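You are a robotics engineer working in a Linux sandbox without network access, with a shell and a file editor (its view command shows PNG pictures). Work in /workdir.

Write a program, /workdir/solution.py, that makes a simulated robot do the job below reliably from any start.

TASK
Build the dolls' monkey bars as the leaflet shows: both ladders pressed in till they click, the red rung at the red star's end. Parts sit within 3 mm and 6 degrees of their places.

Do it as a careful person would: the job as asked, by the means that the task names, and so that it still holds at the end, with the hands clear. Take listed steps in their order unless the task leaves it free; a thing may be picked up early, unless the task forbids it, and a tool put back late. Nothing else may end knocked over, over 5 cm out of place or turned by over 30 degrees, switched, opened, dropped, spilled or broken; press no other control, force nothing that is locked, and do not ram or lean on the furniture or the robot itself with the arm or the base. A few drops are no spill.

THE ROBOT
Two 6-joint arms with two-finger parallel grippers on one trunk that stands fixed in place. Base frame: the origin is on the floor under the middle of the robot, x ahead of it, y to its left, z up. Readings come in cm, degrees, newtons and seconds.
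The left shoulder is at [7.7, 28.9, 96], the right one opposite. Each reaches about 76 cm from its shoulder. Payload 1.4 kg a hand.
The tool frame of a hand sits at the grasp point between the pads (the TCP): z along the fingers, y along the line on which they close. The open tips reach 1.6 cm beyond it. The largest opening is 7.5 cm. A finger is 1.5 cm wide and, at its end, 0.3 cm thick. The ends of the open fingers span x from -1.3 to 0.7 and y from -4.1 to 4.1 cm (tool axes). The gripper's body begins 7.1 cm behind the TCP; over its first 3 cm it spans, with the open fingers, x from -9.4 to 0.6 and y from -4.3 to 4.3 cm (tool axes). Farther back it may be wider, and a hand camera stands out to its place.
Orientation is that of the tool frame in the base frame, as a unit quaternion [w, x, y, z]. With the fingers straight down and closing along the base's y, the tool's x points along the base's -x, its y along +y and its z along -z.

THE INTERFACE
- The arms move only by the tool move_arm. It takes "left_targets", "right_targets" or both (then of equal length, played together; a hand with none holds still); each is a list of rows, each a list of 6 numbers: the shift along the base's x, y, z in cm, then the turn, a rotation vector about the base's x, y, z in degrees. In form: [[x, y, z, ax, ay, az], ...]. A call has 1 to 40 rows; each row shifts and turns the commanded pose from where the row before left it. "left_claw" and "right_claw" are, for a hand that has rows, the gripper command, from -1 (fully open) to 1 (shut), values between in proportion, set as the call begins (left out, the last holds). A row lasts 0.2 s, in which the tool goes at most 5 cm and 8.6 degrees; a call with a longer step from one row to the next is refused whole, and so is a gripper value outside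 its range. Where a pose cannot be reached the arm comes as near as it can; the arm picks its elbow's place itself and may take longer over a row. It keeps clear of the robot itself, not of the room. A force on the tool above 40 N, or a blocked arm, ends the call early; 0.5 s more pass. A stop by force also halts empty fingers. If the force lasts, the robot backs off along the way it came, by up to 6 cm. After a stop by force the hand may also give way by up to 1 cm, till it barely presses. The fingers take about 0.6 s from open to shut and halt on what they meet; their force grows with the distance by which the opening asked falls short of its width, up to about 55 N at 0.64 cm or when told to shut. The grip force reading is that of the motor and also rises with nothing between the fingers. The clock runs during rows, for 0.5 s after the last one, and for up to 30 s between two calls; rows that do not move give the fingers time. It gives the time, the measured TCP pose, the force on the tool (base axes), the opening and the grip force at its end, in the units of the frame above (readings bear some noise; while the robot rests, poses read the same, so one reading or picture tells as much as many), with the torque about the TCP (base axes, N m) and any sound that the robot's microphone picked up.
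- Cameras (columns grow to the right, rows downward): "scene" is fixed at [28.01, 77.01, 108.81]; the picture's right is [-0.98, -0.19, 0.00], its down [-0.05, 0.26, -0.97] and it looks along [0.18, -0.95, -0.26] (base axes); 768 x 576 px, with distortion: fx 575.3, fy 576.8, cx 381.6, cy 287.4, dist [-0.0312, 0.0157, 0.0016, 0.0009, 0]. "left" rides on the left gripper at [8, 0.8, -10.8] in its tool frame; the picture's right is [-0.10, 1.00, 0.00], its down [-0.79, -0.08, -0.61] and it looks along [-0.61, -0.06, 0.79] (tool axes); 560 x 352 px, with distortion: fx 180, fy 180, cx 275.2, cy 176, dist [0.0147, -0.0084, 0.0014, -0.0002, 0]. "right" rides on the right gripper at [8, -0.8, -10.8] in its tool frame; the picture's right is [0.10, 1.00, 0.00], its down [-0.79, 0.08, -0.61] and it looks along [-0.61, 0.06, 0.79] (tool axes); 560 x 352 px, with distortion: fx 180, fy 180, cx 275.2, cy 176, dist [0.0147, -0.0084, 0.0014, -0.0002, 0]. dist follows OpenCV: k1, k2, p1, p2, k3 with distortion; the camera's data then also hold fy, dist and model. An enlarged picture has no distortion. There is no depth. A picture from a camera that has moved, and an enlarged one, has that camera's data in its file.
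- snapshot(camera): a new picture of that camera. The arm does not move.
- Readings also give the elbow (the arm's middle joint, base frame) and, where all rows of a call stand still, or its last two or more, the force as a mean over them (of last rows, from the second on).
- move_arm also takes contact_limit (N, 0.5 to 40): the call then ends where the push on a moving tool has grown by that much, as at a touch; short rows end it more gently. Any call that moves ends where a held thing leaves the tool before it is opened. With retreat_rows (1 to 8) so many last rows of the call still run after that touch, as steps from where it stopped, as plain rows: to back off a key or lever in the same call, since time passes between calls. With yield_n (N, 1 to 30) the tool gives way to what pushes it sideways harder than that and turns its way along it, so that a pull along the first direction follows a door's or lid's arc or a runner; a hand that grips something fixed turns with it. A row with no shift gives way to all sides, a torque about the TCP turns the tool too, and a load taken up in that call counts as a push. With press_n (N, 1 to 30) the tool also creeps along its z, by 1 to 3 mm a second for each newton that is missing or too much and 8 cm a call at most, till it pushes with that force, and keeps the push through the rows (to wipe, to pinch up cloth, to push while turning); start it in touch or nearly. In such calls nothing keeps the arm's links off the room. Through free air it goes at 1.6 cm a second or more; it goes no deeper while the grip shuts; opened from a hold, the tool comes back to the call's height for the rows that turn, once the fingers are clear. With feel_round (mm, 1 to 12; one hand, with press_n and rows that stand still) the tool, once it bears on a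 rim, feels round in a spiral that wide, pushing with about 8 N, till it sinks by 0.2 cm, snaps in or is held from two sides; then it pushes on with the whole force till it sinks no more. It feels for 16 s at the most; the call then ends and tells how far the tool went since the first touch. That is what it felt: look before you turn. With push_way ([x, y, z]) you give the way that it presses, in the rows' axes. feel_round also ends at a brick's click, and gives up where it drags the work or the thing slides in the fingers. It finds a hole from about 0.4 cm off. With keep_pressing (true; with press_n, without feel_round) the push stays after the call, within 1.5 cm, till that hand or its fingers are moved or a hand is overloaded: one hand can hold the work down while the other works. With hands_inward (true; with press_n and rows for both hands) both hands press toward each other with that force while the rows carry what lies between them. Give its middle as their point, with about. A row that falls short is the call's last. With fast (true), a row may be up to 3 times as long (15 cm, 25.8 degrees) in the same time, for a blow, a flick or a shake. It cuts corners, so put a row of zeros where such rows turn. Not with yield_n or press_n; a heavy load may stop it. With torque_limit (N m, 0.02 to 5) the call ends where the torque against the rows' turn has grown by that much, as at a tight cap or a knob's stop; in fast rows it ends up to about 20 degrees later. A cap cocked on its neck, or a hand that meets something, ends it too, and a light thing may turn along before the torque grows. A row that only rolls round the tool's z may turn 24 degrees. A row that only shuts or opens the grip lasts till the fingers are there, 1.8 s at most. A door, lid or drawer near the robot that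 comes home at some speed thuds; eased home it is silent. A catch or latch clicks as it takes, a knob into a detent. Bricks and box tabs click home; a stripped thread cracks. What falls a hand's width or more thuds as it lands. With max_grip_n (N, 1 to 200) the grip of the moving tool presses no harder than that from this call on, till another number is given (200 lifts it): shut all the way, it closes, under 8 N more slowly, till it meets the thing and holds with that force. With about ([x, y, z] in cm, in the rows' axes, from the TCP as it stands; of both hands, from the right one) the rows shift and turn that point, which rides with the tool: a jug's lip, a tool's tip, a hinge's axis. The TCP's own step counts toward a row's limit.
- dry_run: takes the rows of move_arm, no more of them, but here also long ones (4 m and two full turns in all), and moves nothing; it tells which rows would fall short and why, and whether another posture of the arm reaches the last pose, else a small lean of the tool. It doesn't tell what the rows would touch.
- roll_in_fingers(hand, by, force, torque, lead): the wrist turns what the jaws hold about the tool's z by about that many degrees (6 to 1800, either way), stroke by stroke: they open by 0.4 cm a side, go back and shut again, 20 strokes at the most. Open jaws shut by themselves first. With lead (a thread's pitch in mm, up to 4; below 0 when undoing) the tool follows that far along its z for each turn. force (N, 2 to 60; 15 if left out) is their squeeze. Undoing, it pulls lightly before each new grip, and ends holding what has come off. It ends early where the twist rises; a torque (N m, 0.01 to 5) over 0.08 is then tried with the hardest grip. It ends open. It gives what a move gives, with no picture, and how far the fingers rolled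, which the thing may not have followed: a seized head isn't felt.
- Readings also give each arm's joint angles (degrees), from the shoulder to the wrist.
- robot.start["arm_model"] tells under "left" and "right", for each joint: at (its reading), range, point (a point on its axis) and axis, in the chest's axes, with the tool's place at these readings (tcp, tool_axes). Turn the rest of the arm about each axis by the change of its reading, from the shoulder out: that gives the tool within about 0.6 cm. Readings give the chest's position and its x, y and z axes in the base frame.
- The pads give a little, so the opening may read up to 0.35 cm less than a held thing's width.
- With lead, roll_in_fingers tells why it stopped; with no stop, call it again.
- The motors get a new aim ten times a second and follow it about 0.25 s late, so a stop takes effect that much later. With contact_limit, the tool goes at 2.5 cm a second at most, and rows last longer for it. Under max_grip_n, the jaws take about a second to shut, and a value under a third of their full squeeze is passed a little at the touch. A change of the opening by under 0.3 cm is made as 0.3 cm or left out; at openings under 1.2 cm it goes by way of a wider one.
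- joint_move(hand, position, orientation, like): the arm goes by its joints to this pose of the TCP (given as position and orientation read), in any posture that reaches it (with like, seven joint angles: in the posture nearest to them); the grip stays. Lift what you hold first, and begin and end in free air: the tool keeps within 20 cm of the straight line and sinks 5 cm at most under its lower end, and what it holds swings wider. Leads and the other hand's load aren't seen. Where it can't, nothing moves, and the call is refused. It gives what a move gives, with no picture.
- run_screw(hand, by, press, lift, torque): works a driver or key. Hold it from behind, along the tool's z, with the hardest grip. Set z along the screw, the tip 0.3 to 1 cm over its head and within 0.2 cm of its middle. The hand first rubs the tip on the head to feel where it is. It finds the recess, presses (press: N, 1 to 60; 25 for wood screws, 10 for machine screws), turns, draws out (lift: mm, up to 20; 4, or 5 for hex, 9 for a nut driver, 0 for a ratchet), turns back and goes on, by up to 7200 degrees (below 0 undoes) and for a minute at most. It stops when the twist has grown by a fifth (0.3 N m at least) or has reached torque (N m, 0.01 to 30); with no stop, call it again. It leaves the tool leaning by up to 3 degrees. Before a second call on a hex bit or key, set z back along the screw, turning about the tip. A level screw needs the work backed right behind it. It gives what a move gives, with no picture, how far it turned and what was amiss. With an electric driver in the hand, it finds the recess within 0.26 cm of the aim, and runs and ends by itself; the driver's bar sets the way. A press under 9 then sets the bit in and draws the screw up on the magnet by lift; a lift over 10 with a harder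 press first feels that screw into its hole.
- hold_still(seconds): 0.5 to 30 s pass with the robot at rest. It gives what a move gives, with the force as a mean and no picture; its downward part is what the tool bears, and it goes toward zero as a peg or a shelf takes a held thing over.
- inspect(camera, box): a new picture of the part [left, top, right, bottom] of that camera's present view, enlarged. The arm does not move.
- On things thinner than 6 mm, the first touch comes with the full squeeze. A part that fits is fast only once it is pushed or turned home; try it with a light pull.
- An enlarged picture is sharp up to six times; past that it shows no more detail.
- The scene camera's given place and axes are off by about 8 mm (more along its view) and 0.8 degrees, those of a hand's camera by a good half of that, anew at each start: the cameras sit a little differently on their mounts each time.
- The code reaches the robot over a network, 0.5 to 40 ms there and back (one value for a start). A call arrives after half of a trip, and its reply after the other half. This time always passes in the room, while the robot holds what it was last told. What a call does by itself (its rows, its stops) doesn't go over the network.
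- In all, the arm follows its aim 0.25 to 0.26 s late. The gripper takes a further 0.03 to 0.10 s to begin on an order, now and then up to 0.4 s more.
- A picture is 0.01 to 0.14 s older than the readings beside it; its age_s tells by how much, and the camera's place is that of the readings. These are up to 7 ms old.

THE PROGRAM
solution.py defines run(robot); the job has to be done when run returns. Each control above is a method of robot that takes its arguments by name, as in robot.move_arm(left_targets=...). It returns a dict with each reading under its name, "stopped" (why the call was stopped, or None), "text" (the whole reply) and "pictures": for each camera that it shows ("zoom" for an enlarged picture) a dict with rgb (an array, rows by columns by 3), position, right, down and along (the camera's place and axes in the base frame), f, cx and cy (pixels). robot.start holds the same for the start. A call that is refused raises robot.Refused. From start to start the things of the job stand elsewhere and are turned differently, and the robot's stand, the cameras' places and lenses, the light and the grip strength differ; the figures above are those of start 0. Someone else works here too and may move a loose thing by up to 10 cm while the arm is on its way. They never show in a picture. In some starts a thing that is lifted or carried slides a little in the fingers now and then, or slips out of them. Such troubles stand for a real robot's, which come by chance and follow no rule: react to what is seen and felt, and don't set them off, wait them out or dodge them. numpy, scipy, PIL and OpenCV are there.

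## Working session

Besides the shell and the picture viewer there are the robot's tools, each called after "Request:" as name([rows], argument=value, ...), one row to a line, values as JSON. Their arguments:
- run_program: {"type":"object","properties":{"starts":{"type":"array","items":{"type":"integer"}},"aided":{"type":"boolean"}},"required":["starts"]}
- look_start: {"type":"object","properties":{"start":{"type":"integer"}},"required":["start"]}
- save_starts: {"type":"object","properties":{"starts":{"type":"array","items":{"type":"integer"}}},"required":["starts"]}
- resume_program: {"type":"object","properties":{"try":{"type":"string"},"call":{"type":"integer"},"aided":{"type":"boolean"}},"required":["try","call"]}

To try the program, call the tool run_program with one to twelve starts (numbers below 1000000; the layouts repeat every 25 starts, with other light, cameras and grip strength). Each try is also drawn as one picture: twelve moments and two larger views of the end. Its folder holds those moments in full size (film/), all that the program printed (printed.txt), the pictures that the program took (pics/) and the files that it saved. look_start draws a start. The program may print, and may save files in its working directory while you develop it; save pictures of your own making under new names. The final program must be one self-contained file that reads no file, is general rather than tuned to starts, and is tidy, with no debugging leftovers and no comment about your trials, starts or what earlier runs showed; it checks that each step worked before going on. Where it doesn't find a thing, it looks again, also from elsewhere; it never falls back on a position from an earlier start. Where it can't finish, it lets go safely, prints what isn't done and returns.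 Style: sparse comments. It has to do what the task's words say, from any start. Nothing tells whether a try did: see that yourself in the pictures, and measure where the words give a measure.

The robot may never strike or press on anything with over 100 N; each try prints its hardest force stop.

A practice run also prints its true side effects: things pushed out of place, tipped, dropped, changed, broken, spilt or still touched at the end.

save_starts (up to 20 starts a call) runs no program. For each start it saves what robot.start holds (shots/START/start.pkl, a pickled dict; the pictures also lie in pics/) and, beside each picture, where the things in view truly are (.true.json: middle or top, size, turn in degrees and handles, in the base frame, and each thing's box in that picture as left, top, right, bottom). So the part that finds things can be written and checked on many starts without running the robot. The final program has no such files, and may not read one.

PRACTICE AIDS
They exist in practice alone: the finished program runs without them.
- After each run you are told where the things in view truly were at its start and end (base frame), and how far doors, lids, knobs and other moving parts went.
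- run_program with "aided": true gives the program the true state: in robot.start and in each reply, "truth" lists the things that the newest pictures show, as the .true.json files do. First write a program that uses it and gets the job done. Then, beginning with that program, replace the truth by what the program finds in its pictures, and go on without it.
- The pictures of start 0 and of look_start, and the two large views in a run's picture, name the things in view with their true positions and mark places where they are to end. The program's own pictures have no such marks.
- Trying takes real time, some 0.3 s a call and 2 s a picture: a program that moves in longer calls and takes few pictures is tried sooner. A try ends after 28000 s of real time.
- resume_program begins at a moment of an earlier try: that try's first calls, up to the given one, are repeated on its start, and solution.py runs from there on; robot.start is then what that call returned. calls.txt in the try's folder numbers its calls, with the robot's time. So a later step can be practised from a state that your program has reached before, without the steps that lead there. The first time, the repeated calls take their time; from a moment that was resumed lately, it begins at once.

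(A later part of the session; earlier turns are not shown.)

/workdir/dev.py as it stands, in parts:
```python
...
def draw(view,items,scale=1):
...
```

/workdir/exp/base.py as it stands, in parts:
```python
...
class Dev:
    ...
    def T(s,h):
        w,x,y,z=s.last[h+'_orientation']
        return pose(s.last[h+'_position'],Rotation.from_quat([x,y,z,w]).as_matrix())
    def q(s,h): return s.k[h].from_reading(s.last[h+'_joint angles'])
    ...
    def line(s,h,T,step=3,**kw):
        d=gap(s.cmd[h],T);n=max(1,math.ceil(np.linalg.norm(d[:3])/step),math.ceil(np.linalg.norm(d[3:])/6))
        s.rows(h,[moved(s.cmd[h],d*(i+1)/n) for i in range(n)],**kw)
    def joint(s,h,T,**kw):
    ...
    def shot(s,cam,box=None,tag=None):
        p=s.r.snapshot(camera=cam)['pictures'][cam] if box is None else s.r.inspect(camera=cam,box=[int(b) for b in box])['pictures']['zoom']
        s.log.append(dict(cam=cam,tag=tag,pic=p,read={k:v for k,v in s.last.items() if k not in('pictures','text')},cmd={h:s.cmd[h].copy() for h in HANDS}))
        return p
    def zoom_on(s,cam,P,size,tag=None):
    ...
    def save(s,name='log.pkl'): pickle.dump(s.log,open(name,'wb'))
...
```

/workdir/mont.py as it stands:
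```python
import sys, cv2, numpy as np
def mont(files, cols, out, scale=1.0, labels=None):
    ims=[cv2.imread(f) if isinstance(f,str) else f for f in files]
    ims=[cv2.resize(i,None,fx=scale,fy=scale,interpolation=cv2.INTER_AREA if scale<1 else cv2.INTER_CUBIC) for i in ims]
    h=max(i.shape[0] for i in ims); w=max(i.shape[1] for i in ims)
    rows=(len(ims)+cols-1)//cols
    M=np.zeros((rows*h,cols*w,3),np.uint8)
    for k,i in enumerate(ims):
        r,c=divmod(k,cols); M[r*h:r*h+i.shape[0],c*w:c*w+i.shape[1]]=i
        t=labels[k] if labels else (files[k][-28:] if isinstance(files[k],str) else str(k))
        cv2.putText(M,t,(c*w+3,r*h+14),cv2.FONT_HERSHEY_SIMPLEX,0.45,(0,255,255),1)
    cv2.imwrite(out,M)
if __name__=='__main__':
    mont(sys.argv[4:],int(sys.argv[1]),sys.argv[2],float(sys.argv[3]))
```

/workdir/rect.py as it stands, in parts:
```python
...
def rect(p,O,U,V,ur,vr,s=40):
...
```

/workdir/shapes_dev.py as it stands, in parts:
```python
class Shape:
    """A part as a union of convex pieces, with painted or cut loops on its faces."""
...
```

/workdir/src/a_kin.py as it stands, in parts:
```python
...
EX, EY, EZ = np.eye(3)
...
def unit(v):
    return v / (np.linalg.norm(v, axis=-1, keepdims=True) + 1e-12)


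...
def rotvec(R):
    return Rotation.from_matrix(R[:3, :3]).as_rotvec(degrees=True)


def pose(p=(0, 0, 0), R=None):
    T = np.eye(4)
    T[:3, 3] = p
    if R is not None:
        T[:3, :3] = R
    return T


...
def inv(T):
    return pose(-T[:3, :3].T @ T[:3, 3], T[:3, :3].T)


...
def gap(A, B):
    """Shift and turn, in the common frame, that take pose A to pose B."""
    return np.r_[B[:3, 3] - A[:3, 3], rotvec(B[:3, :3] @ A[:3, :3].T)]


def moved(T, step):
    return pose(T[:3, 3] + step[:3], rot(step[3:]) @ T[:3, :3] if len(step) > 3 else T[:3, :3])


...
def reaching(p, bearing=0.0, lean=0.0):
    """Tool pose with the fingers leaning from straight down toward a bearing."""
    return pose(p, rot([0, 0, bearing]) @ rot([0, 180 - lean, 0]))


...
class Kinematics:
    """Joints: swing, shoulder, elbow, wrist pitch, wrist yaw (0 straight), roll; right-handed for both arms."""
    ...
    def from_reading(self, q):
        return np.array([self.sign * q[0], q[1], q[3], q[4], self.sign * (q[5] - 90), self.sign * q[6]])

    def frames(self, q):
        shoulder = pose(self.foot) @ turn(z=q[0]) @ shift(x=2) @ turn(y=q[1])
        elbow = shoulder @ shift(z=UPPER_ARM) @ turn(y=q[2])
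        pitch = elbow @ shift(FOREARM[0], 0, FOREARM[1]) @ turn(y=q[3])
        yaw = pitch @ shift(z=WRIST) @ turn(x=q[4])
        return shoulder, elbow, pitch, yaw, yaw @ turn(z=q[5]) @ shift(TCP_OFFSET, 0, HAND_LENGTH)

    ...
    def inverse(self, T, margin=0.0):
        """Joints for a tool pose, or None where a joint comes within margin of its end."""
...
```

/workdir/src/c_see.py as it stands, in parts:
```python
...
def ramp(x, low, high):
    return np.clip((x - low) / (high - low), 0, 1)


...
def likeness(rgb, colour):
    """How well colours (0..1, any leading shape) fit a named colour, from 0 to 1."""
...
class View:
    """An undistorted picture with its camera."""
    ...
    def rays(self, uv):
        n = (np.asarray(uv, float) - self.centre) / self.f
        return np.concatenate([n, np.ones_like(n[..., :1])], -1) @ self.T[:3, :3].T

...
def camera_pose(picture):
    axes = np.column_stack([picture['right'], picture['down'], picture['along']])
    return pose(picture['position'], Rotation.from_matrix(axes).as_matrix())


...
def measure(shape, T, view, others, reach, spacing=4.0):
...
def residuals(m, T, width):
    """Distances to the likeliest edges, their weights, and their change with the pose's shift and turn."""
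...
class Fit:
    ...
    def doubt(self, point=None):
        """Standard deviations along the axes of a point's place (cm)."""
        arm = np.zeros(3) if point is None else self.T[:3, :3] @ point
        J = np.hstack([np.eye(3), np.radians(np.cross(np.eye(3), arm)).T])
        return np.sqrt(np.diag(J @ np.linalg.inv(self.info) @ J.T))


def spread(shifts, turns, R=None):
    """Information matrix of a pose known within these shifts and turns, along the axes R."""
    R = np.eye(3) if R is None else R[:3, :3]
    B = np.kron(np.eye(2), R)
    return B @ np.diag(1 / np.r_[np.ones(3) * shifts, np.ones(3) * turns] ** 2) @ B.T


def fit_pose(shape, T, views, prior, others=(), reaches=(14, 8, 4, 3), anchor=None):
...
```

```bash
cd /workdir; cat > exp/e3.py <<'E'
def run(robot):
    D=Dev(robot);h='left';k=D.k[h];rec=[]
    def note(tag): rec.append((tag,D.cmd[h].copy(),{a:v for a,v in D.last.items() if a not in('pictures','text')}))
    def claw(v):
        D.line(h,D.cmd[h],**{h+'_claw':v});D.line(h,D.cmd[h]);print('claw',v,D.last[h+'_gripper_width'],D.last[h+'_grip_force'],D.last['t'])
    for b in (11,-79):
        D.joint(h,reaching((38,20,92),b,0))
        D.zoom_on('scene',D.T(h)[:3,3]+[0,0,13],44,'hand');D.zoom_on('scene',D.T(h)[:3,3]+[0,0,2],15,'hand')
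    claw(-.3)
    D.zoom_on('scene',D.T(h)[:3,3]+[0,0,13],44,'hand');D.zoom_on('scene',D.T(h)[:3,3]+[0,0,2],15,'hand')
    D.joint(h,reaching((45,0,90),0,10))
    D.joint(h,reaching((52,0,80),0,10))
    for v in (-1,-.5,0,.3,.7,1):
        claw(v);D.shot(h,[0,0,560,352],'fing');D.shot(h,[175,120,375,245],'fing')
    D.joint(h,reaching((45,0,90),0,10))
    for lean,p in ((40,(47,5,77)),):
        D.joint(h,reaching(p,0,lean));note('above')
        for i in range(34):
            D.line(h,moved(D.cmd[h],np.array([0,0,-.3])));D.line(h,D.cmd[h]);note('press')
            f=D.last[h+'_wrist_force'];print(gap(D.T(h),D.cmd[h]),D.T(h)[:3,3],f,D.last[h+'_wrist_torque'],k.inverse(D.cmd[h])-D.q(h))
            if f[2]>22 or D.last['stopped']: break
        D.zoom_on('scene',D.T(h)[:3,3]+[-5,0,4],30,'hand')
        D.line(h,reaching((47,5,85),0,lean),step=1)
    D.save();pickle.dump(rec,open('rec.pkl','wb'))
E
cat src/a_kin.py exp/base.py exp/e3.py > solution.py
```

```text
(no output)
```

Request:
run_program(starts=[0])

```text
start 0: the program ran to its end; ended at 53 s after 79 calls; force stops 0; side effects: none; picture: runs/008_start0/film.png
truly, at the start (base frame, cm): notched rail middle [35.9, 15.1, 74.9], turned -27.0 degrees; notched rail middle [29.8, -11.3, 74.9], turned -125.0 degrees; red rung middle [54.9, -34.9, 75.6], turned -100.0 degrees; orange rung middle [57.1, -22.0, 75.6], turned -100.0 degrees; yellow rung middle [54.1, -39.4, 75.6], turned -100.0 degrees; green rung middle [56.3, -26.3, 75.6], turned -100.0 degrees; blue rung middle [55.6, -30.7, 75.6], turned -100.0 degrees; end ladder middle [65.6, 28.4, 82.6], turned -120.0 degrees; end ladder middle [62.2, 22.5, 82.6], turned -120.0 degrees; ladder holder middle [63.9, 25.4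, 74.9], turned -120.0 degrees; rung holder middle [55.6, -30.6, 75.0], turned -100.0 degrees
truly, at the end (base frame, cm): notched rail middle [35.9, 15.1, 74.9], turned -27.0 degrees; notched rail middle [29.8, -11.3, 74.9], turned -125.0 degrees; red rung middle [54.9, -34.9, 75.6], turned -100.0 degrees; orange rung middle [57.1, -22.0, 75.6], turned -100.0 degrees; yellow rung middle [54.1, -39.4, 75.6], turned -100.0 degrees; green rung middle [56.3, -26.3, 75.6], turned -100.0 degrees; blue rung middle [55.6, -30.7, 75.6], turned -100.0 degrees; end ladder middle [65.6, 28.4, 82.6], turned -120.0 degrees; end ladder middle [62.2, 22.5, 82.6], turned -120.0 degrees; ladder holder middle [63.9, 25.4, 74.9], turned -120.0 degrees; monkey bars leaflet middle [77.9, -10.6, 87.3], turned -104.0 degrees; rung holder middle [55.6, -30.6, 75.0], turned -100.0 degrees
 -0.03] [47.03  4.78 76.49] [1.1, -0.2, 0.3] [-0.01, 0.03, -0.06] [ 0.12 -0.11  0.66 -0.72 -0.23  0.28]
[-0.13  0.22 -0.4   0.47  0.13  0.05] [47.13  4.78 76.5 ] [0.4, 0.1, 1.5] [0.0, 0.04, 0.03] [ 0.02  0.34  0.41 -0.62 -0.23  0.28]
[-0.19  0.3  -0.6   0.58  0.35  0.09] [47.19  4.7  76.4 ] [-0.6, -0.5, 1.1] [-0.02, 0.04, 0.04] [ 0.12  0.6   0.45 -0.62 -0.23  0.28]
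[-0.21  0.31 -0.61  0.62  0.35 -0.02] [47.21  4.69 76.11] [-0.3, -0.2, 2.2] [-0.01, 0.02, 0.01] [ 0.12  0.57  0.49 -0.62 -0.23  0.28]
[-0.17  0.25 -0.51  0.4   0.13 -0.1 ] [47.17  4.75 75.71] [-1.3, 0.0, 1.2] [-0.01, 0.02, -0.01] [ 0.02  0.53  0.51 -0.72 -0.23  0.28]
[-0.26  0.34 -0.7   0.62  0.39 -0.02] [47.26  4.66 75.6 ] [0.7, 0.2, 2.8] [0.01, 0.04, 0.01] [ 0.12  0.7   0.53 -0.61 -0.23  0.28]
[-0.24  0.29 -0.81  0.62  0.39 -0.02] [47.24  4.71 75.41] [-1.4, 1.1, 3.1] [-0.1, 0.04, 0.01] [ 0.02  0.88  0.44 -0.79 -0.13  0.28]
[-0.23  0.32 -1.09  0.66  0.39 -0.13] [47.23  4.68 75.39] [-2.5, 1.0, 5.5] [-0.04, 0.07, -0.02] [ 0.12  1.35  0.45 -1.27 -0.13  0.28]
[-0.27  0.26 -1.37  0.47  0.5   0.05] [47.27  4.74 75.37] [-3.1, 1.0, 6.8] [-0.02, 0.04, 0.03] [ 0.12  1.74  0.44 -1.65  0.07  0.18]
[-0.27  0.29 -1.66  0.29  0.6  -0.14] [47.27  4.71 75.36] [-4.2, 1.2, 8.2] [-0.02, 0.04, 0.04] [ 0.12  2.22  0.43 -2.03  0.27  0.18]
[-0.28  0.27 -1.94  0.04  0.71 -0.11] [47.28  4.73 75.34] [-5.4, 2.1, 9.8] [0.01, 0.04, 0.02] [ 0.22  2.61  0.41 -2.5   0.47  0.08]
[-0.27  0.31 -2.21 -0.43  1.22 -0.16] [47.27  4.69 75.31] [-7.0, 2.3, 10.8] [-0.03, -0.02, 0.06] [ 0.52  3.    0.39 -2.66  1.27 -0.02]
[-0.26  0.28 -2.48 -0.58  1.22 -0.09] [47.26  4.72 75.28] [-9.1, 3.2, 13.1] [-0.02, 0.04, 0.04] [ 0.52  3.4   0.35 -3.12  1.27 -0.22]
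[-0.25  0.31 -2.75 -0.87  1.47  0.05] [47.25  4.69 75.25] [-10.8, 4.3, 15.3] [-0.06, 0.0, 0.06] [ 0.72  3.8   0.31 -3.38  1.67 -0.42]
[-0.26  0.3  -3.03 -1.13  1.58  0.08] [47.26  4.7  75.23] [-11.9, 4.7, 16.0] [-0.02, 0.0, 0.06] [ 0.82  4.2   0.26 -3.73  1.97 -0.42]
[-0.25  0.32 -3.31 -1.34  1.84 -0.  ] [47.25  4.68 75.21] [-12.0, 4.3, 18.8] [0.0, 0.06, 0.1] [ 1.02  4.71  0.2  -4.08  2.37 -0.42]
[-0.25  0.33 -3.58 -1.6   1.94  0.03] [47.25  4.67 75.18] [-14.5, 4.6, 21.1] [0.0, 0.04, 0.07] [ 1.02  5.12  0.24 -4.52  2.47 -0.62]
[-0.25  0.36 -3.83 -1.89  2.09  0.17] [47.25  4.64 75.13] [-14.9, 5.5, 21.8] [0.0, 0.09, 0.09] [ 1.12  5.53  0.16 -4.86  2.77 -0.72]
[-0.24  0.37 -4.1  -2.14  2.2   0.2 ] [47.24  4.63 75.1 ] [-17.1, 6.0, 24.6] [0.03, 0.06, 0.11] [ 1.32  5.94  0.18 -5.29  3.27 -0.92]
```

```bash
cd /workdir; R=$(ls -d runs/*start0 | tail -1); head -14 $R/printed.txt | sed 's/  */ /g'; cat > t.py <<E
exec(open('dev.py').read())
from rect import rect
L=pickle.load(open('$R/log.pkl','rb'))
def rd(r,h):
    w,x,y,z=r[h+'_orientation'];return pose(r[h+'_position'],Rotation.from_quat([x,y,z,w]).as_matrix())
ims=[]
for i,ax in ((0,0),(2,1),(4,1)):
    T=rd(L[i]['read'],'left');ims.append(rect(L[i]['pic'],T[:3,3],T[:3,ax],-T[:3,2],(-13,13),(-4,27),20))
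A=np.hstack(ims);ims=[]
for i,ax in ((1,0),(3,1),(5,1)):
    T=rd(L[i]['read'],'left');ims.append(rect(L[i]['pic'],T[:3,3],T[:3,ax],-T[:3,2],(-6,7),(-3,6),40))
cv2.imwrite('v/a.png',(np.vstack([A,np.hstack(ims)])/255)**.7*255)
mont([np.ascontiguousarray(L[i]['pic']['rgb'][...,::-1]) for i in (6,7,11,12,13,15)],3,'v/b.png')
E
python3 t.py
```

```text
claw -0.3 4.9 0.0 6.0
unreachable [52. 0. 80.]
claw -1 7.5 0.0 10.4
claw -0.5 5.6 0.0 12.0
claw 0 3.8 0.0 13.7
claw 0.3 2.6 0.1 15.3
claw 0.7 1.1 0.1 17.0
claw 1 0.0 42.3 18.6
[ 0.1 0.09 0.26 -0.11 -0.59 -0.04] [46.9 4.91 76.44] [1.3, -1.2, 0.3] [-0.01, 0.03, 0.0] [ 0.12 -0.46 0.6 -0.71 -0.23 0.28]
[-0.03 0.22 -0.09 0.25 -0.23 -0.03] [47.03 4.78 76.49] [1.1, -0.2, 0.3] [-0.01, 0.03, -0.06] [ 0.12 -0.11 0.66 -0.72 -0.23 0.28]
[-0.13 0.22 -0.4 0.47 0.13 0.05] [47.13 4.78 76.5 ] [0.4, 0.1, 1.5] [0.0, 0.04, 0.03] [ 0.02 0.34 0.41 -0.62 -0.23 0.28]
[-0.19 0.3 -0.6 0.58 0.35 0.09] [47.19 4.7 76.4 ] [-0.6, -0.5, 1.1] [-0.02, 0.04, 0.04] [ 0.12 0.6 0.45 -0.62 -0.23 0.28]
[-0.21 0.31 -0.61 0.62 0.35 -0.02] [47.21 4.69 76.11] [-0.3, -0.2, 2.2] [-0.01, 0.02, 0.01] [ 0.12 0.57 0.49 -0.62 -0.23 0.28]
[-0.17 0.25 -0.51 0.4 0.13 -0.1 ] [47.17 4.75 75.71] [-1.3, 0.0, 1.2] [-0.01, 0.02, -0.01] [ 0.02 0.53 0.51 -0.72 -0.23 0.28][ WARN:0@0.569] global loadsave.cpp:1063 imwrite_ Unsupported depth image for selected encoder is fallbacked to CV_8U.
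```

View /workdir/v/a.png

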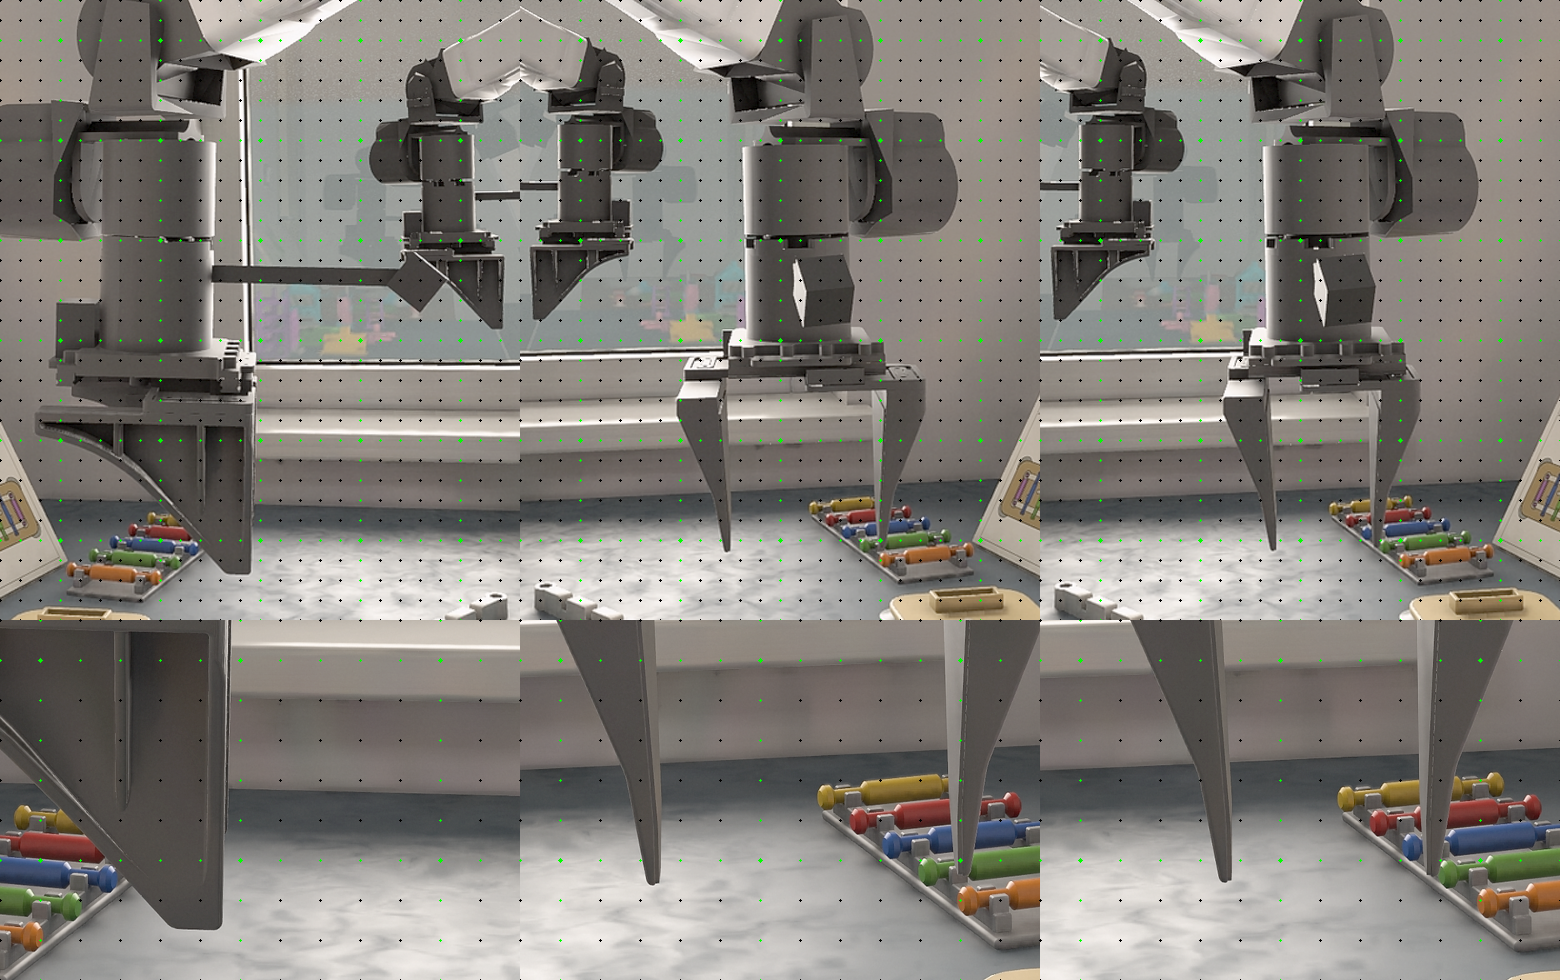

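View /workdir/v/b.png

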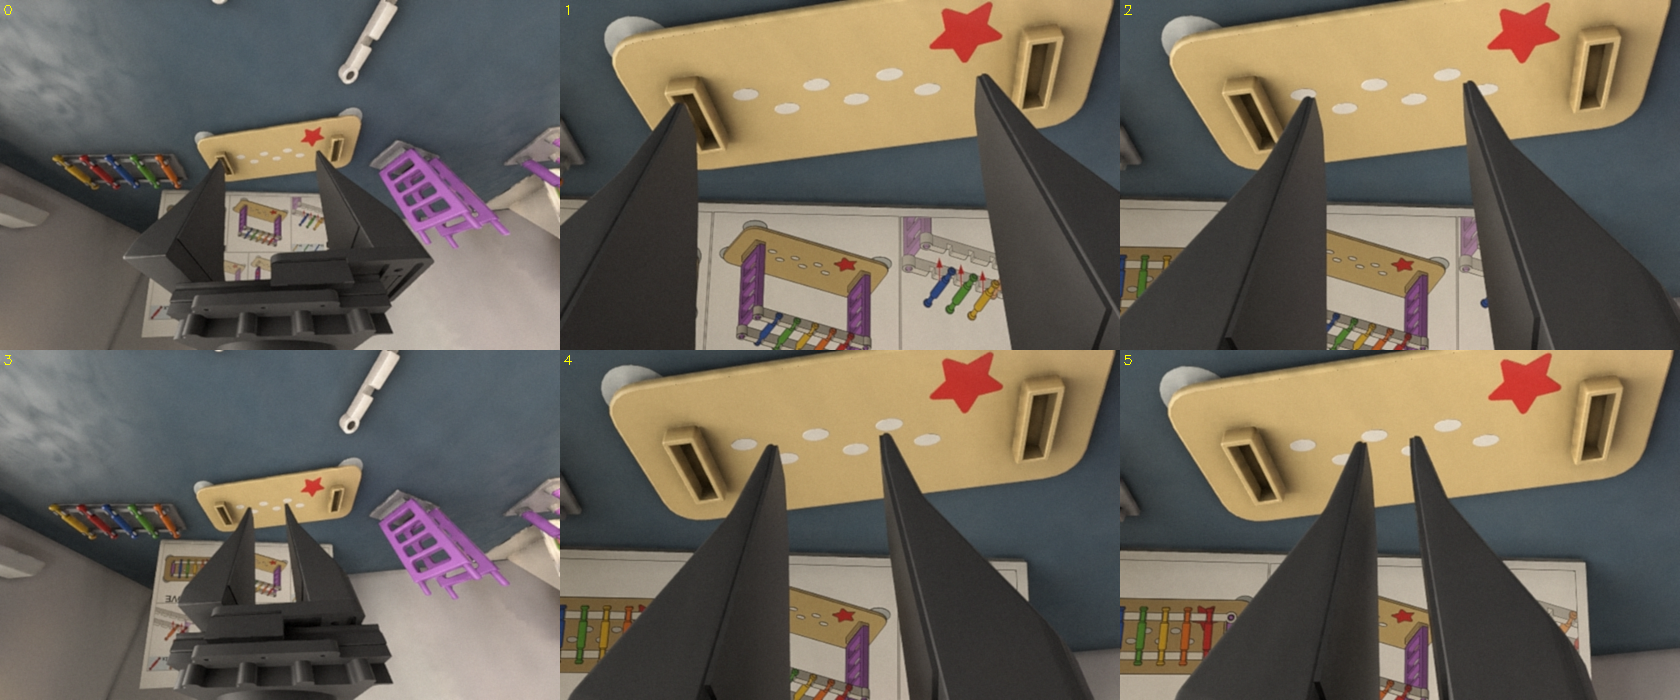

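```bash
cd /workdir; cat >> shapes_dev.py <<'E'


def dark_edge(inner, outer):
    return likeness(inner, 'dark') * ramp(outer.sum(-1) - inner.sum(-1), 0.05, 0.3)


def finger_shape(p, opening):
    pieces = []
    for s in (-1, 1):
        def sec(z, xm, gap, t, tm, xp=0.65):
            return [[xp, s * (opening / 2 + gap+p['ch']), z], [xp-0.1, s * (opening / 2 + gap), z],[xp, s * (opening / 2 + t), z], [xm, s * (opening / 2 + gap), z], [xm, s * (opening / 2 + tm), z]]
        a=sec(1.6,p['x0']+.1,p['g0']+.03,p['t0']-.04,p['t0']-.04,0.55);a2=sec(1.5,p['x0'],p['g0'],p['t0'],p['t0']);b=sec(p['z1'],p['x1'],p['g1'],p['t1'],p['t1']);c=sec(-3.5,p['x2'],p['g2'],p['t2'],p['t2'])
        pieces += [np.array(a+a2+b), np.array(b+c)]
    return Shape('dark', pieces, test=dark_edge, bare=lambda q: q[:,2]<-3.3)
FINGER_P=dict(x0=-0.65,g0=0,t0=0.3,z1=-1.1,x1=-2.7,g1=0.03,t1=0.7,x2=-4.6,g2=0.06,t2=1.6,ch=0.08)
E
cat > t.py <<'E'
exec(open('dev.py').read())
def rd(r,h):
    w,x,y,z=r[h+'_orientation'];return pose(r[h+'_position'],Rotation.from_quat([x,y,z,w]).as_matrix())
L=pickle.load(open('runs/008_start0/log.pkl','rb'))
ids=[7,9,11,13,15]
V=[View(L[i]['pic'],inv(rd(L[i]['read'],'left'))@camera_pose(L[i]['pic'])) for i in ids];W=[L[i]['read']['left_gripper_width'] for i in ids]
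P=dict(FINGER_P);T=np.eye(4);free=[k for k in P if k not in('x0','ch')]
for it in range(14):
    n=len(free);A=np.zeros((n+6,n+6));b=np.zeros(n+6);R=[]
    for v,w in zip(V,W):
        sh=finger_shape(P,w);m=measure(sh,T,v,(),30 if it<4 else 10 if it<8 else 4);off,wt,J=residuals(m,T,20 if it<4 else 5 if it<8 else 1.5);s=m['samples'];t=s[:,2:3]
        F=np.zeros((len(off),n+6));F[:,n:]=J
        for k,key in enumerate(free):
            d=(finger_shape({**P,key:P[key]+1e-4},w).points-sh.points)/1e-4
            F[:,k]=np.sum(((d[s[:,0].astype(int)]*(1-t)+d[s[:,1].astype(int)]*t)@T[:3,:3].T)*J[:,:3],1)
        A+=F.T@(F*wt[:,None]);b+=F.T@(off*wt);R+=list(off[wt>.05])
    pr=np.diag([1/.05**2*(100 if it<6 else 1)]*n+[1]*3+[1/.1**2]*3);A+=pr;b+=pr@np.r_[[FINGER_P[k]-P[k] for k in free],gap(T,np.eye(4))]
    x=np.linalg.solve(A,b);T=moved(T,x[n:])
    for k,d in zip(free,x):P[k]+=d
print({k:round(float(v),3) for k,v in P.items()},gap(np.eye(4),T),np.std(R),len(R))
print('camera in tool',(inv(T)@V[0].T)[:3,3],'given',V[0].T[:3,3])
mont([draw(v,[(finger_shape(P,w),T,())]) for v,w in zip(V[::2],W[::2])],3,'v/a.png')
L2=pickle.load(open('runs/005_start0/log.pkl','rb'))
for h,i in(('left',8),('right',52)):
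    v=View(L2[i]['pic'],inv(rd(L2[i]['read'],h))@camera_pose(L2[i]['pic']));f=fit_pose(finger_shape(P,7.5),np.eye(4),[v],spread(.5,.4),(),(25,14,8,4,3));print(h,(inv(f.T)@v.T)[:3,3],v.T[:3,3],rotvec(f.T),f.share,f.doubt())
d=pickle.load(open('shots/0/start.pkl','rb'));h='left';k=Kinematics(d['arm_model'][h],np.array([0,0,96.]))
rec=pickle.load(open('runs/008_start0/rec.pkl','rb'))[7:]
def jac(q):
    F=k.frames(q);P=F[4][:3,3]
    ax=[EZ,F[0][:3,1],F[1][:3,1],F[2][:3,1],F[3][:3,0],F[3][:3,2]];pt=[k.foot,F[0][:3,3],F[1][:3,3],F[2][:3,3],F[3][:3,3],F[3][:3,3]]
    return np.array([np.r_[np.cross(a,P-p)/100,a] for a,p in zip(ax,pt)]).T
Q=np.array([k.from_reading(r[2][h+'_joint angles']) for r in rec]);C=np.array([k.inverse(r[1]) for r in rec])
tau=np.array([jac(q).T@np.r_[r[2][h+'_wrist_force'],r[2][h+'_wrist_torque']] for q,r in zip(Q,rec)])
for j in range(6):
    e=np.radians(C[:,j]-Q[:,j]);x=np.polyfit(e,tau[:,j],1);print(j,x,tau[-1,j],np.degrees(e[-1]))
def tri(obs):
    A=np.zeros((3,3));b=np.zeros(3)
    for s,uv in obs:
        v=View(pickle.load(open(f'shots/{s}/start.pkl','rb'))['pictures']['scene']);r=unit(v.rays(np.array(uv,float)));M=np.eye(3)-np.outer(r,r);A+=M;b+=M@v.T[:3,3]
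    return np.linalg.solve(A,b)
print('slab top',tri([(0,(652,497)),(6,(548,476)),(7,(511,517)),(13,(470,338)),(18,(317,535))]),'bottom',tri([(6,(542,527)),(13,(465,373)),(24,(588,520))]))
print([ (pickle.load(open(f'shots/{s}/start.pkl','rb'))['pictures']['scene']['position']) for s in (0,)])
E
python3 t.py
```

```text
{'x0': -0.65, 'g0': 0.009, 't0': 0.296, 'z1': -1.044, 'x1': -2.775, 'g1': 0.078, 't1': 0.721, 'x2': -4.654, 'g2': 0.172, 't2': 1.694, 'ch': 0.08} [ 0.933 -0.316 -0.93   0.266  0.087 -0.333] 0.8950117297576217 1053
camera in tool [ 7.122  0.956 -9.805] given [  8.046   0.644 -10.742]
left [  7.658   0.757 -10.744] [  8.039   0.652 -10.762] [-0.04   0.219 -0.099] 0.43386243386243384 [0.117 0.054 0.224]
right [  8.349  -1.105 -11.005] [  8.012  -0.886 -10.771] [-0.214 -0.101  0.16 ] 0.8235294117647058 [0.014 0.012 0.035]
0 [-74.33   -0.061] -1.7510042946155167 1.3150741524287
1 [-69.857  -0.192] -7.7039641277685496 5.9427972642597595
2 [-131.683    0.553] 0.09030641433139322 0.1803223876409561
3 [-18.165  -0.427] 1.2393912089924704 -5.294241885153166
4 [-9.792 -0.118] -0.7359284746566805 3.2735319559230156
5 [-11.46    0.056] 0.2454634655959823 -0.9226541763793783
slab top [16.09  43.568 85.743] bottom [17.11  41.87  77.704]
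[array([ 28.01,  77.01, 108.81])]
```

View /workdir/v/a.png

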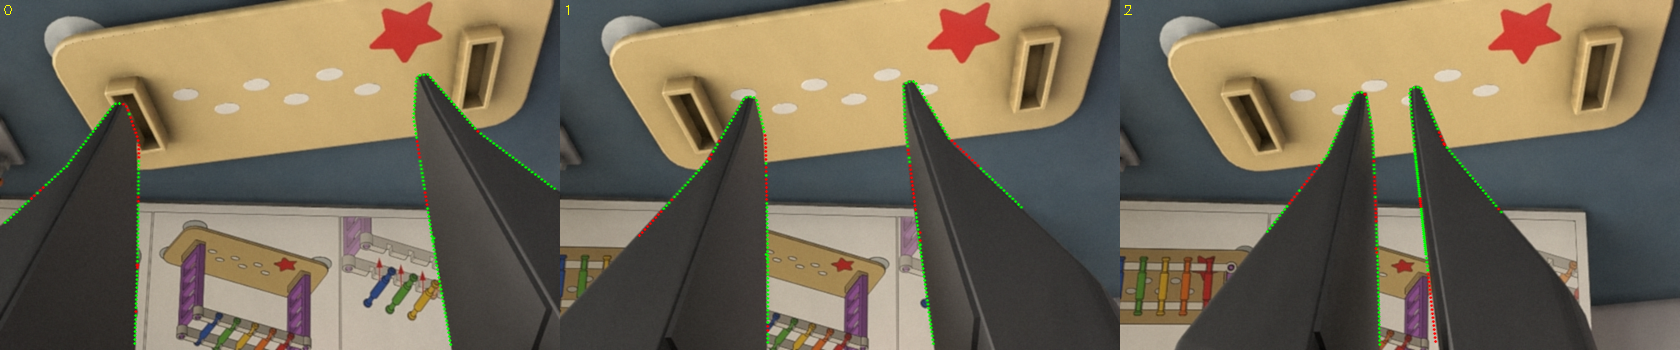

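```bash
cd /workdir && ls -la . src exp && cat src/a_kin.py
```

```text
.:
total 100
drwxr-xr-x  9 agent agent 4096 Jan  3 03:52 .
drwxr-xr-x 22 root  root  4096 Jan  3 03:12 ..
-rw-r--r--  1 agent agent 1831 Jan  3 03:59 an2.py
-rw-r--r--  1 agent agent  816 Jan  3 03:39 cal1.py
-rw-r--r--  1 agent agent 1551 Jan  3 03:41 cal2.py
-rw-r--r--  1 agent agent 1622 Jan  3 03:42 cal3.py
-rw-r--r--  1 agent agent 3447 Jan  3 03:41 cal_base.pkl
-rw-r--r--  1 agent agent 2776 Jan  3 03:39 dev.py
drwxr-xr-x  2 agent agent 4096 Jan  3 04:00 exp
-rw-r--r--  1 agent agent 1765 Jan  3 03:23 geo0.py
-rw-r--r--  1 agent agent  809 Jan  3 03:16 mont.py
drwxr-xr-x  2 agent agent 4096 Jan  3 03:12 pics
-rw-r--r--  1 agent agent 1422 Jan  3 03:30 rect.py
drwxr-xr-x  9 agent agent 4096 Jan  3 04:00 runs
-rw-r--r--  1 agent agent 6901 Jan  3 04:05 shapes_dev.py
drwxr-xr-x 42 agent agent 4096 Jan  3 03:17 shots
-rw-r--r--  1 agent agent  409 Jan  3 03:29 show.py
-rw-r--r--  1 agent agent 8451 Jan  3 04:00 solution.py
drwxr-xr-x  2 agent agent 4096 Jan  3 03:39 src
drwxr-xr-x  3 agent agent 4096 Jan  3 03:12 start0
-rw-r--r--  1 agent agent 3075 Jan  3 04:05 t.py
drwxr-xr-x  2 agent agent 4096 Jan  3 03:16 v

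exp:
total 24
drwxr-xr-x 2 agent agent 4096 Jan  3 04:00 .
drwxr-xr-x 9 agent agent 4096 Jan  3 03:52 ..
-rw-r--r-- 1 agent agent 2642 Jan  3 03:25 base.py
-rw-r--r-- 1 agent agent 2463 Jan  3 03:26 e1.py
-rw-r--r-- 1 agent agent  884 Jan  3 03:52 e2.py
-rw-r--r-- 1 agent agent 1418 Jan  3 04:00 e3.py

src:
total 28
drwxr-xr-x 2 agent agent  4096 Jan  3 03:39 .
drwxr-xr-x 9 agent agent  4096 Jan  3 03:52 ..
-rw-r--r-- 1 agent agent  4391 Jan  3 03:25 a_kin.py
-rw-r--r-- 1 agent agent 10156 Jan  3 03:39 c_see.py
"""Builds the dolls' monkey bars: two ladders, two rails and five rungs."""
import itertools
import math

import cv2
import numpy as np
from scipy import ndimage
from scipy.spatial.transform import Rotation

EX, EY, EZ = np.eye(3)
HANDS = ('left', 'right')


# ---------------------------------------------------------------- geometry (cm, degrees)

def unit(v):
    return v / (np.linalg.norm(v, axis=-1, keepdims=True) + 1e-12)


def rot(vector):
    return cv2.Rodrigues(np.radians(np.asarray(vector, float)))[0]


def rotvec(R):
    return Rotation.from_matrix(R[:3, :3]).as_rotvec(degrees=True)


def pose(p=(0, 0, 0), R=None):
    T = np.eye(4)
    T[:3, 3] = p
    if R is not None:
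        T[:3, :3] = R
    return T


def turn(x=0.0, y=0.0, z=0.0):
    return pose(R=rot([x, y, z]))


def shift(x=0.0, y=0.0, z=0.0):
    return pose((x, y, z))


def inv(T):
    return pose(-T[:3, :3].T @ T[:3, 3], T[:3, :3].T)


def apply(T, points):
    return np.asarray(points) @ T[:3, :3].T + T[:3, 3]


def gap(A, B):
    """Shift and turn, in the common frame, that take pose A to pose B."""
    return np.r_[B[:3, 3] - A[:3, 3], rotvec(B[:3, :3] @ A[:3, :3].T)]


def moved(T, step):
    return pose(T[:3, 3] + step[:3], rot(step[3:]) @ T[:3, :3] if len(step) > 3 else T[:3, :3])


def apart(A, B):
    d = gap(A, B)
    return np.linalg.norm(d[:3]), np.linalg.norm(d[3:])


def angle(a, b):
    return math.degrees(math.acos(np.clip(unit(a) @ unit(b), -1, 1)))


def heading(v):
    return math.degrees(math.atan2(v[1], v[0]))


def tool_axes(fingers, closing):
    z = unit(np.asarray(fingers, float))
    y = unit(closing - z * (z @ closing))
    return np.column_stack([np.cross(y, z), y, z])


def reaching(p, bearing=0.0, lean=0.0):
    """Tool pose with the fingers leaning from straight down toward a bearing."""
    return pose(p, rot([0, 0, bearing]) @ rot([0, 180 - lean, 0]))


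# ---------------------------------------------------------------- the arms

UPPER_ARM, FOREARM, WRIST, HAND_LENGTH, TCP_OFFSET = 26.4, (-6.0, 24.5), 7.4, 16.63, 4.4
FOREARM_LENGTH = math.hypot(*FOREARM)
JOINT_LOW = np.array([-148, -88, 16, -88, -88, -118.0])
JOINT_HIGH = np.array([173, 118, 175, 88, 88, 118.0])


class Kinematics:
    """Joints: swing, shoulder, elbow, wrist pitch, wrist yaw (0 straight), roll; right-handed for both arms."""

    def __init__(self, model, chest):
        self.foot = np.array([*model['point'][0][:2], 0.0]) + chest
        self.sign = float(np.sign(model['axis'][0][2]))

    def from_reading(self, q):
        return np.array([self.sign * q[0], q[1], q[3], q[4], self.sign * (q[5] - 90), self.sign * q[6]])

    def frames(self, q):
        shoulder = pose(self.foot) @ turn(z=q[0]) @ shift(x=2) @ turn(y=q[1])
        elbow = shoulder @ shift(z=UPPER_ARM) @ turn(y=q[2])
        pitch = elbow @ shift(FOREARM[0], 0, FOREARM[1]) @ turn(y=q[3])
        yaw = pitch @ shift(z=WRIST) @ turn(x=q[4])
        return shoulder, elbow, pitch, yaw, yaw @ turn(z=q[5]) @ shift(TCP_OFFSET, 0, HAND_LENGTH)

    def forward(self, q):
        return self.frames(q)[-1]

    def inverse(self, T, margin=0.0):
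        """Joints for a tool pose, or None where a joint comes within margin of its end."""
        x, z = T[:3, 0], T[:3, 2]
        p = T[:3, 3] - HAND_LENGTH * z - TCP_OFFSET * x - self.foot
        swing = math.atan2(p[1], p[0])
        c, s = math.cos(swing), math.sin(swing)
        out, side = z[0] * c + z[1] * s, z[1] * c - z[0] * s
        pitch = math.atan2(out, z[2]) % (2 * math.pi)
        r = math.hypot(p[0], p[1]) - 2 - WRIST * math.sin(pitch)
        h = p[2] - WRIST * math.cos(pitch)
        bend = (r * r + h * h - UPPER_ARM ** 2 - FOREARM_LENGTH ** 2) / (2 * UPPER_ARM * FOREARM_LENGTH)
        if abs(bend) >= 1:
            return None
        bend = math.acos(bend)
        shoulder = math.atan2(r, h) - math.atan2(FOREARM_LENGTH * math.sin(bend),
                                                 UPPER_ARM + FOREARM_LENGTH * math.cos(bend))
        elbow = bend - math.atan2(*FOREARM)
        axis = np.array([math.cos(pitch) * c, math.cos(pitch) * s, -math.sin(pitch)])
        roll = math.atan2(-axis @ T[:3, 1], axis @ x)
        q = np.degrees([swing, shoulder, elbow, pitch - shoulder - elbow, -math.asin(np.clip(side, -1, 1)), roll])
        return q if np.all(q >= JOINT_LOW + margin) and np.all(q <= JOINT_HIGH - margin) else None
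```

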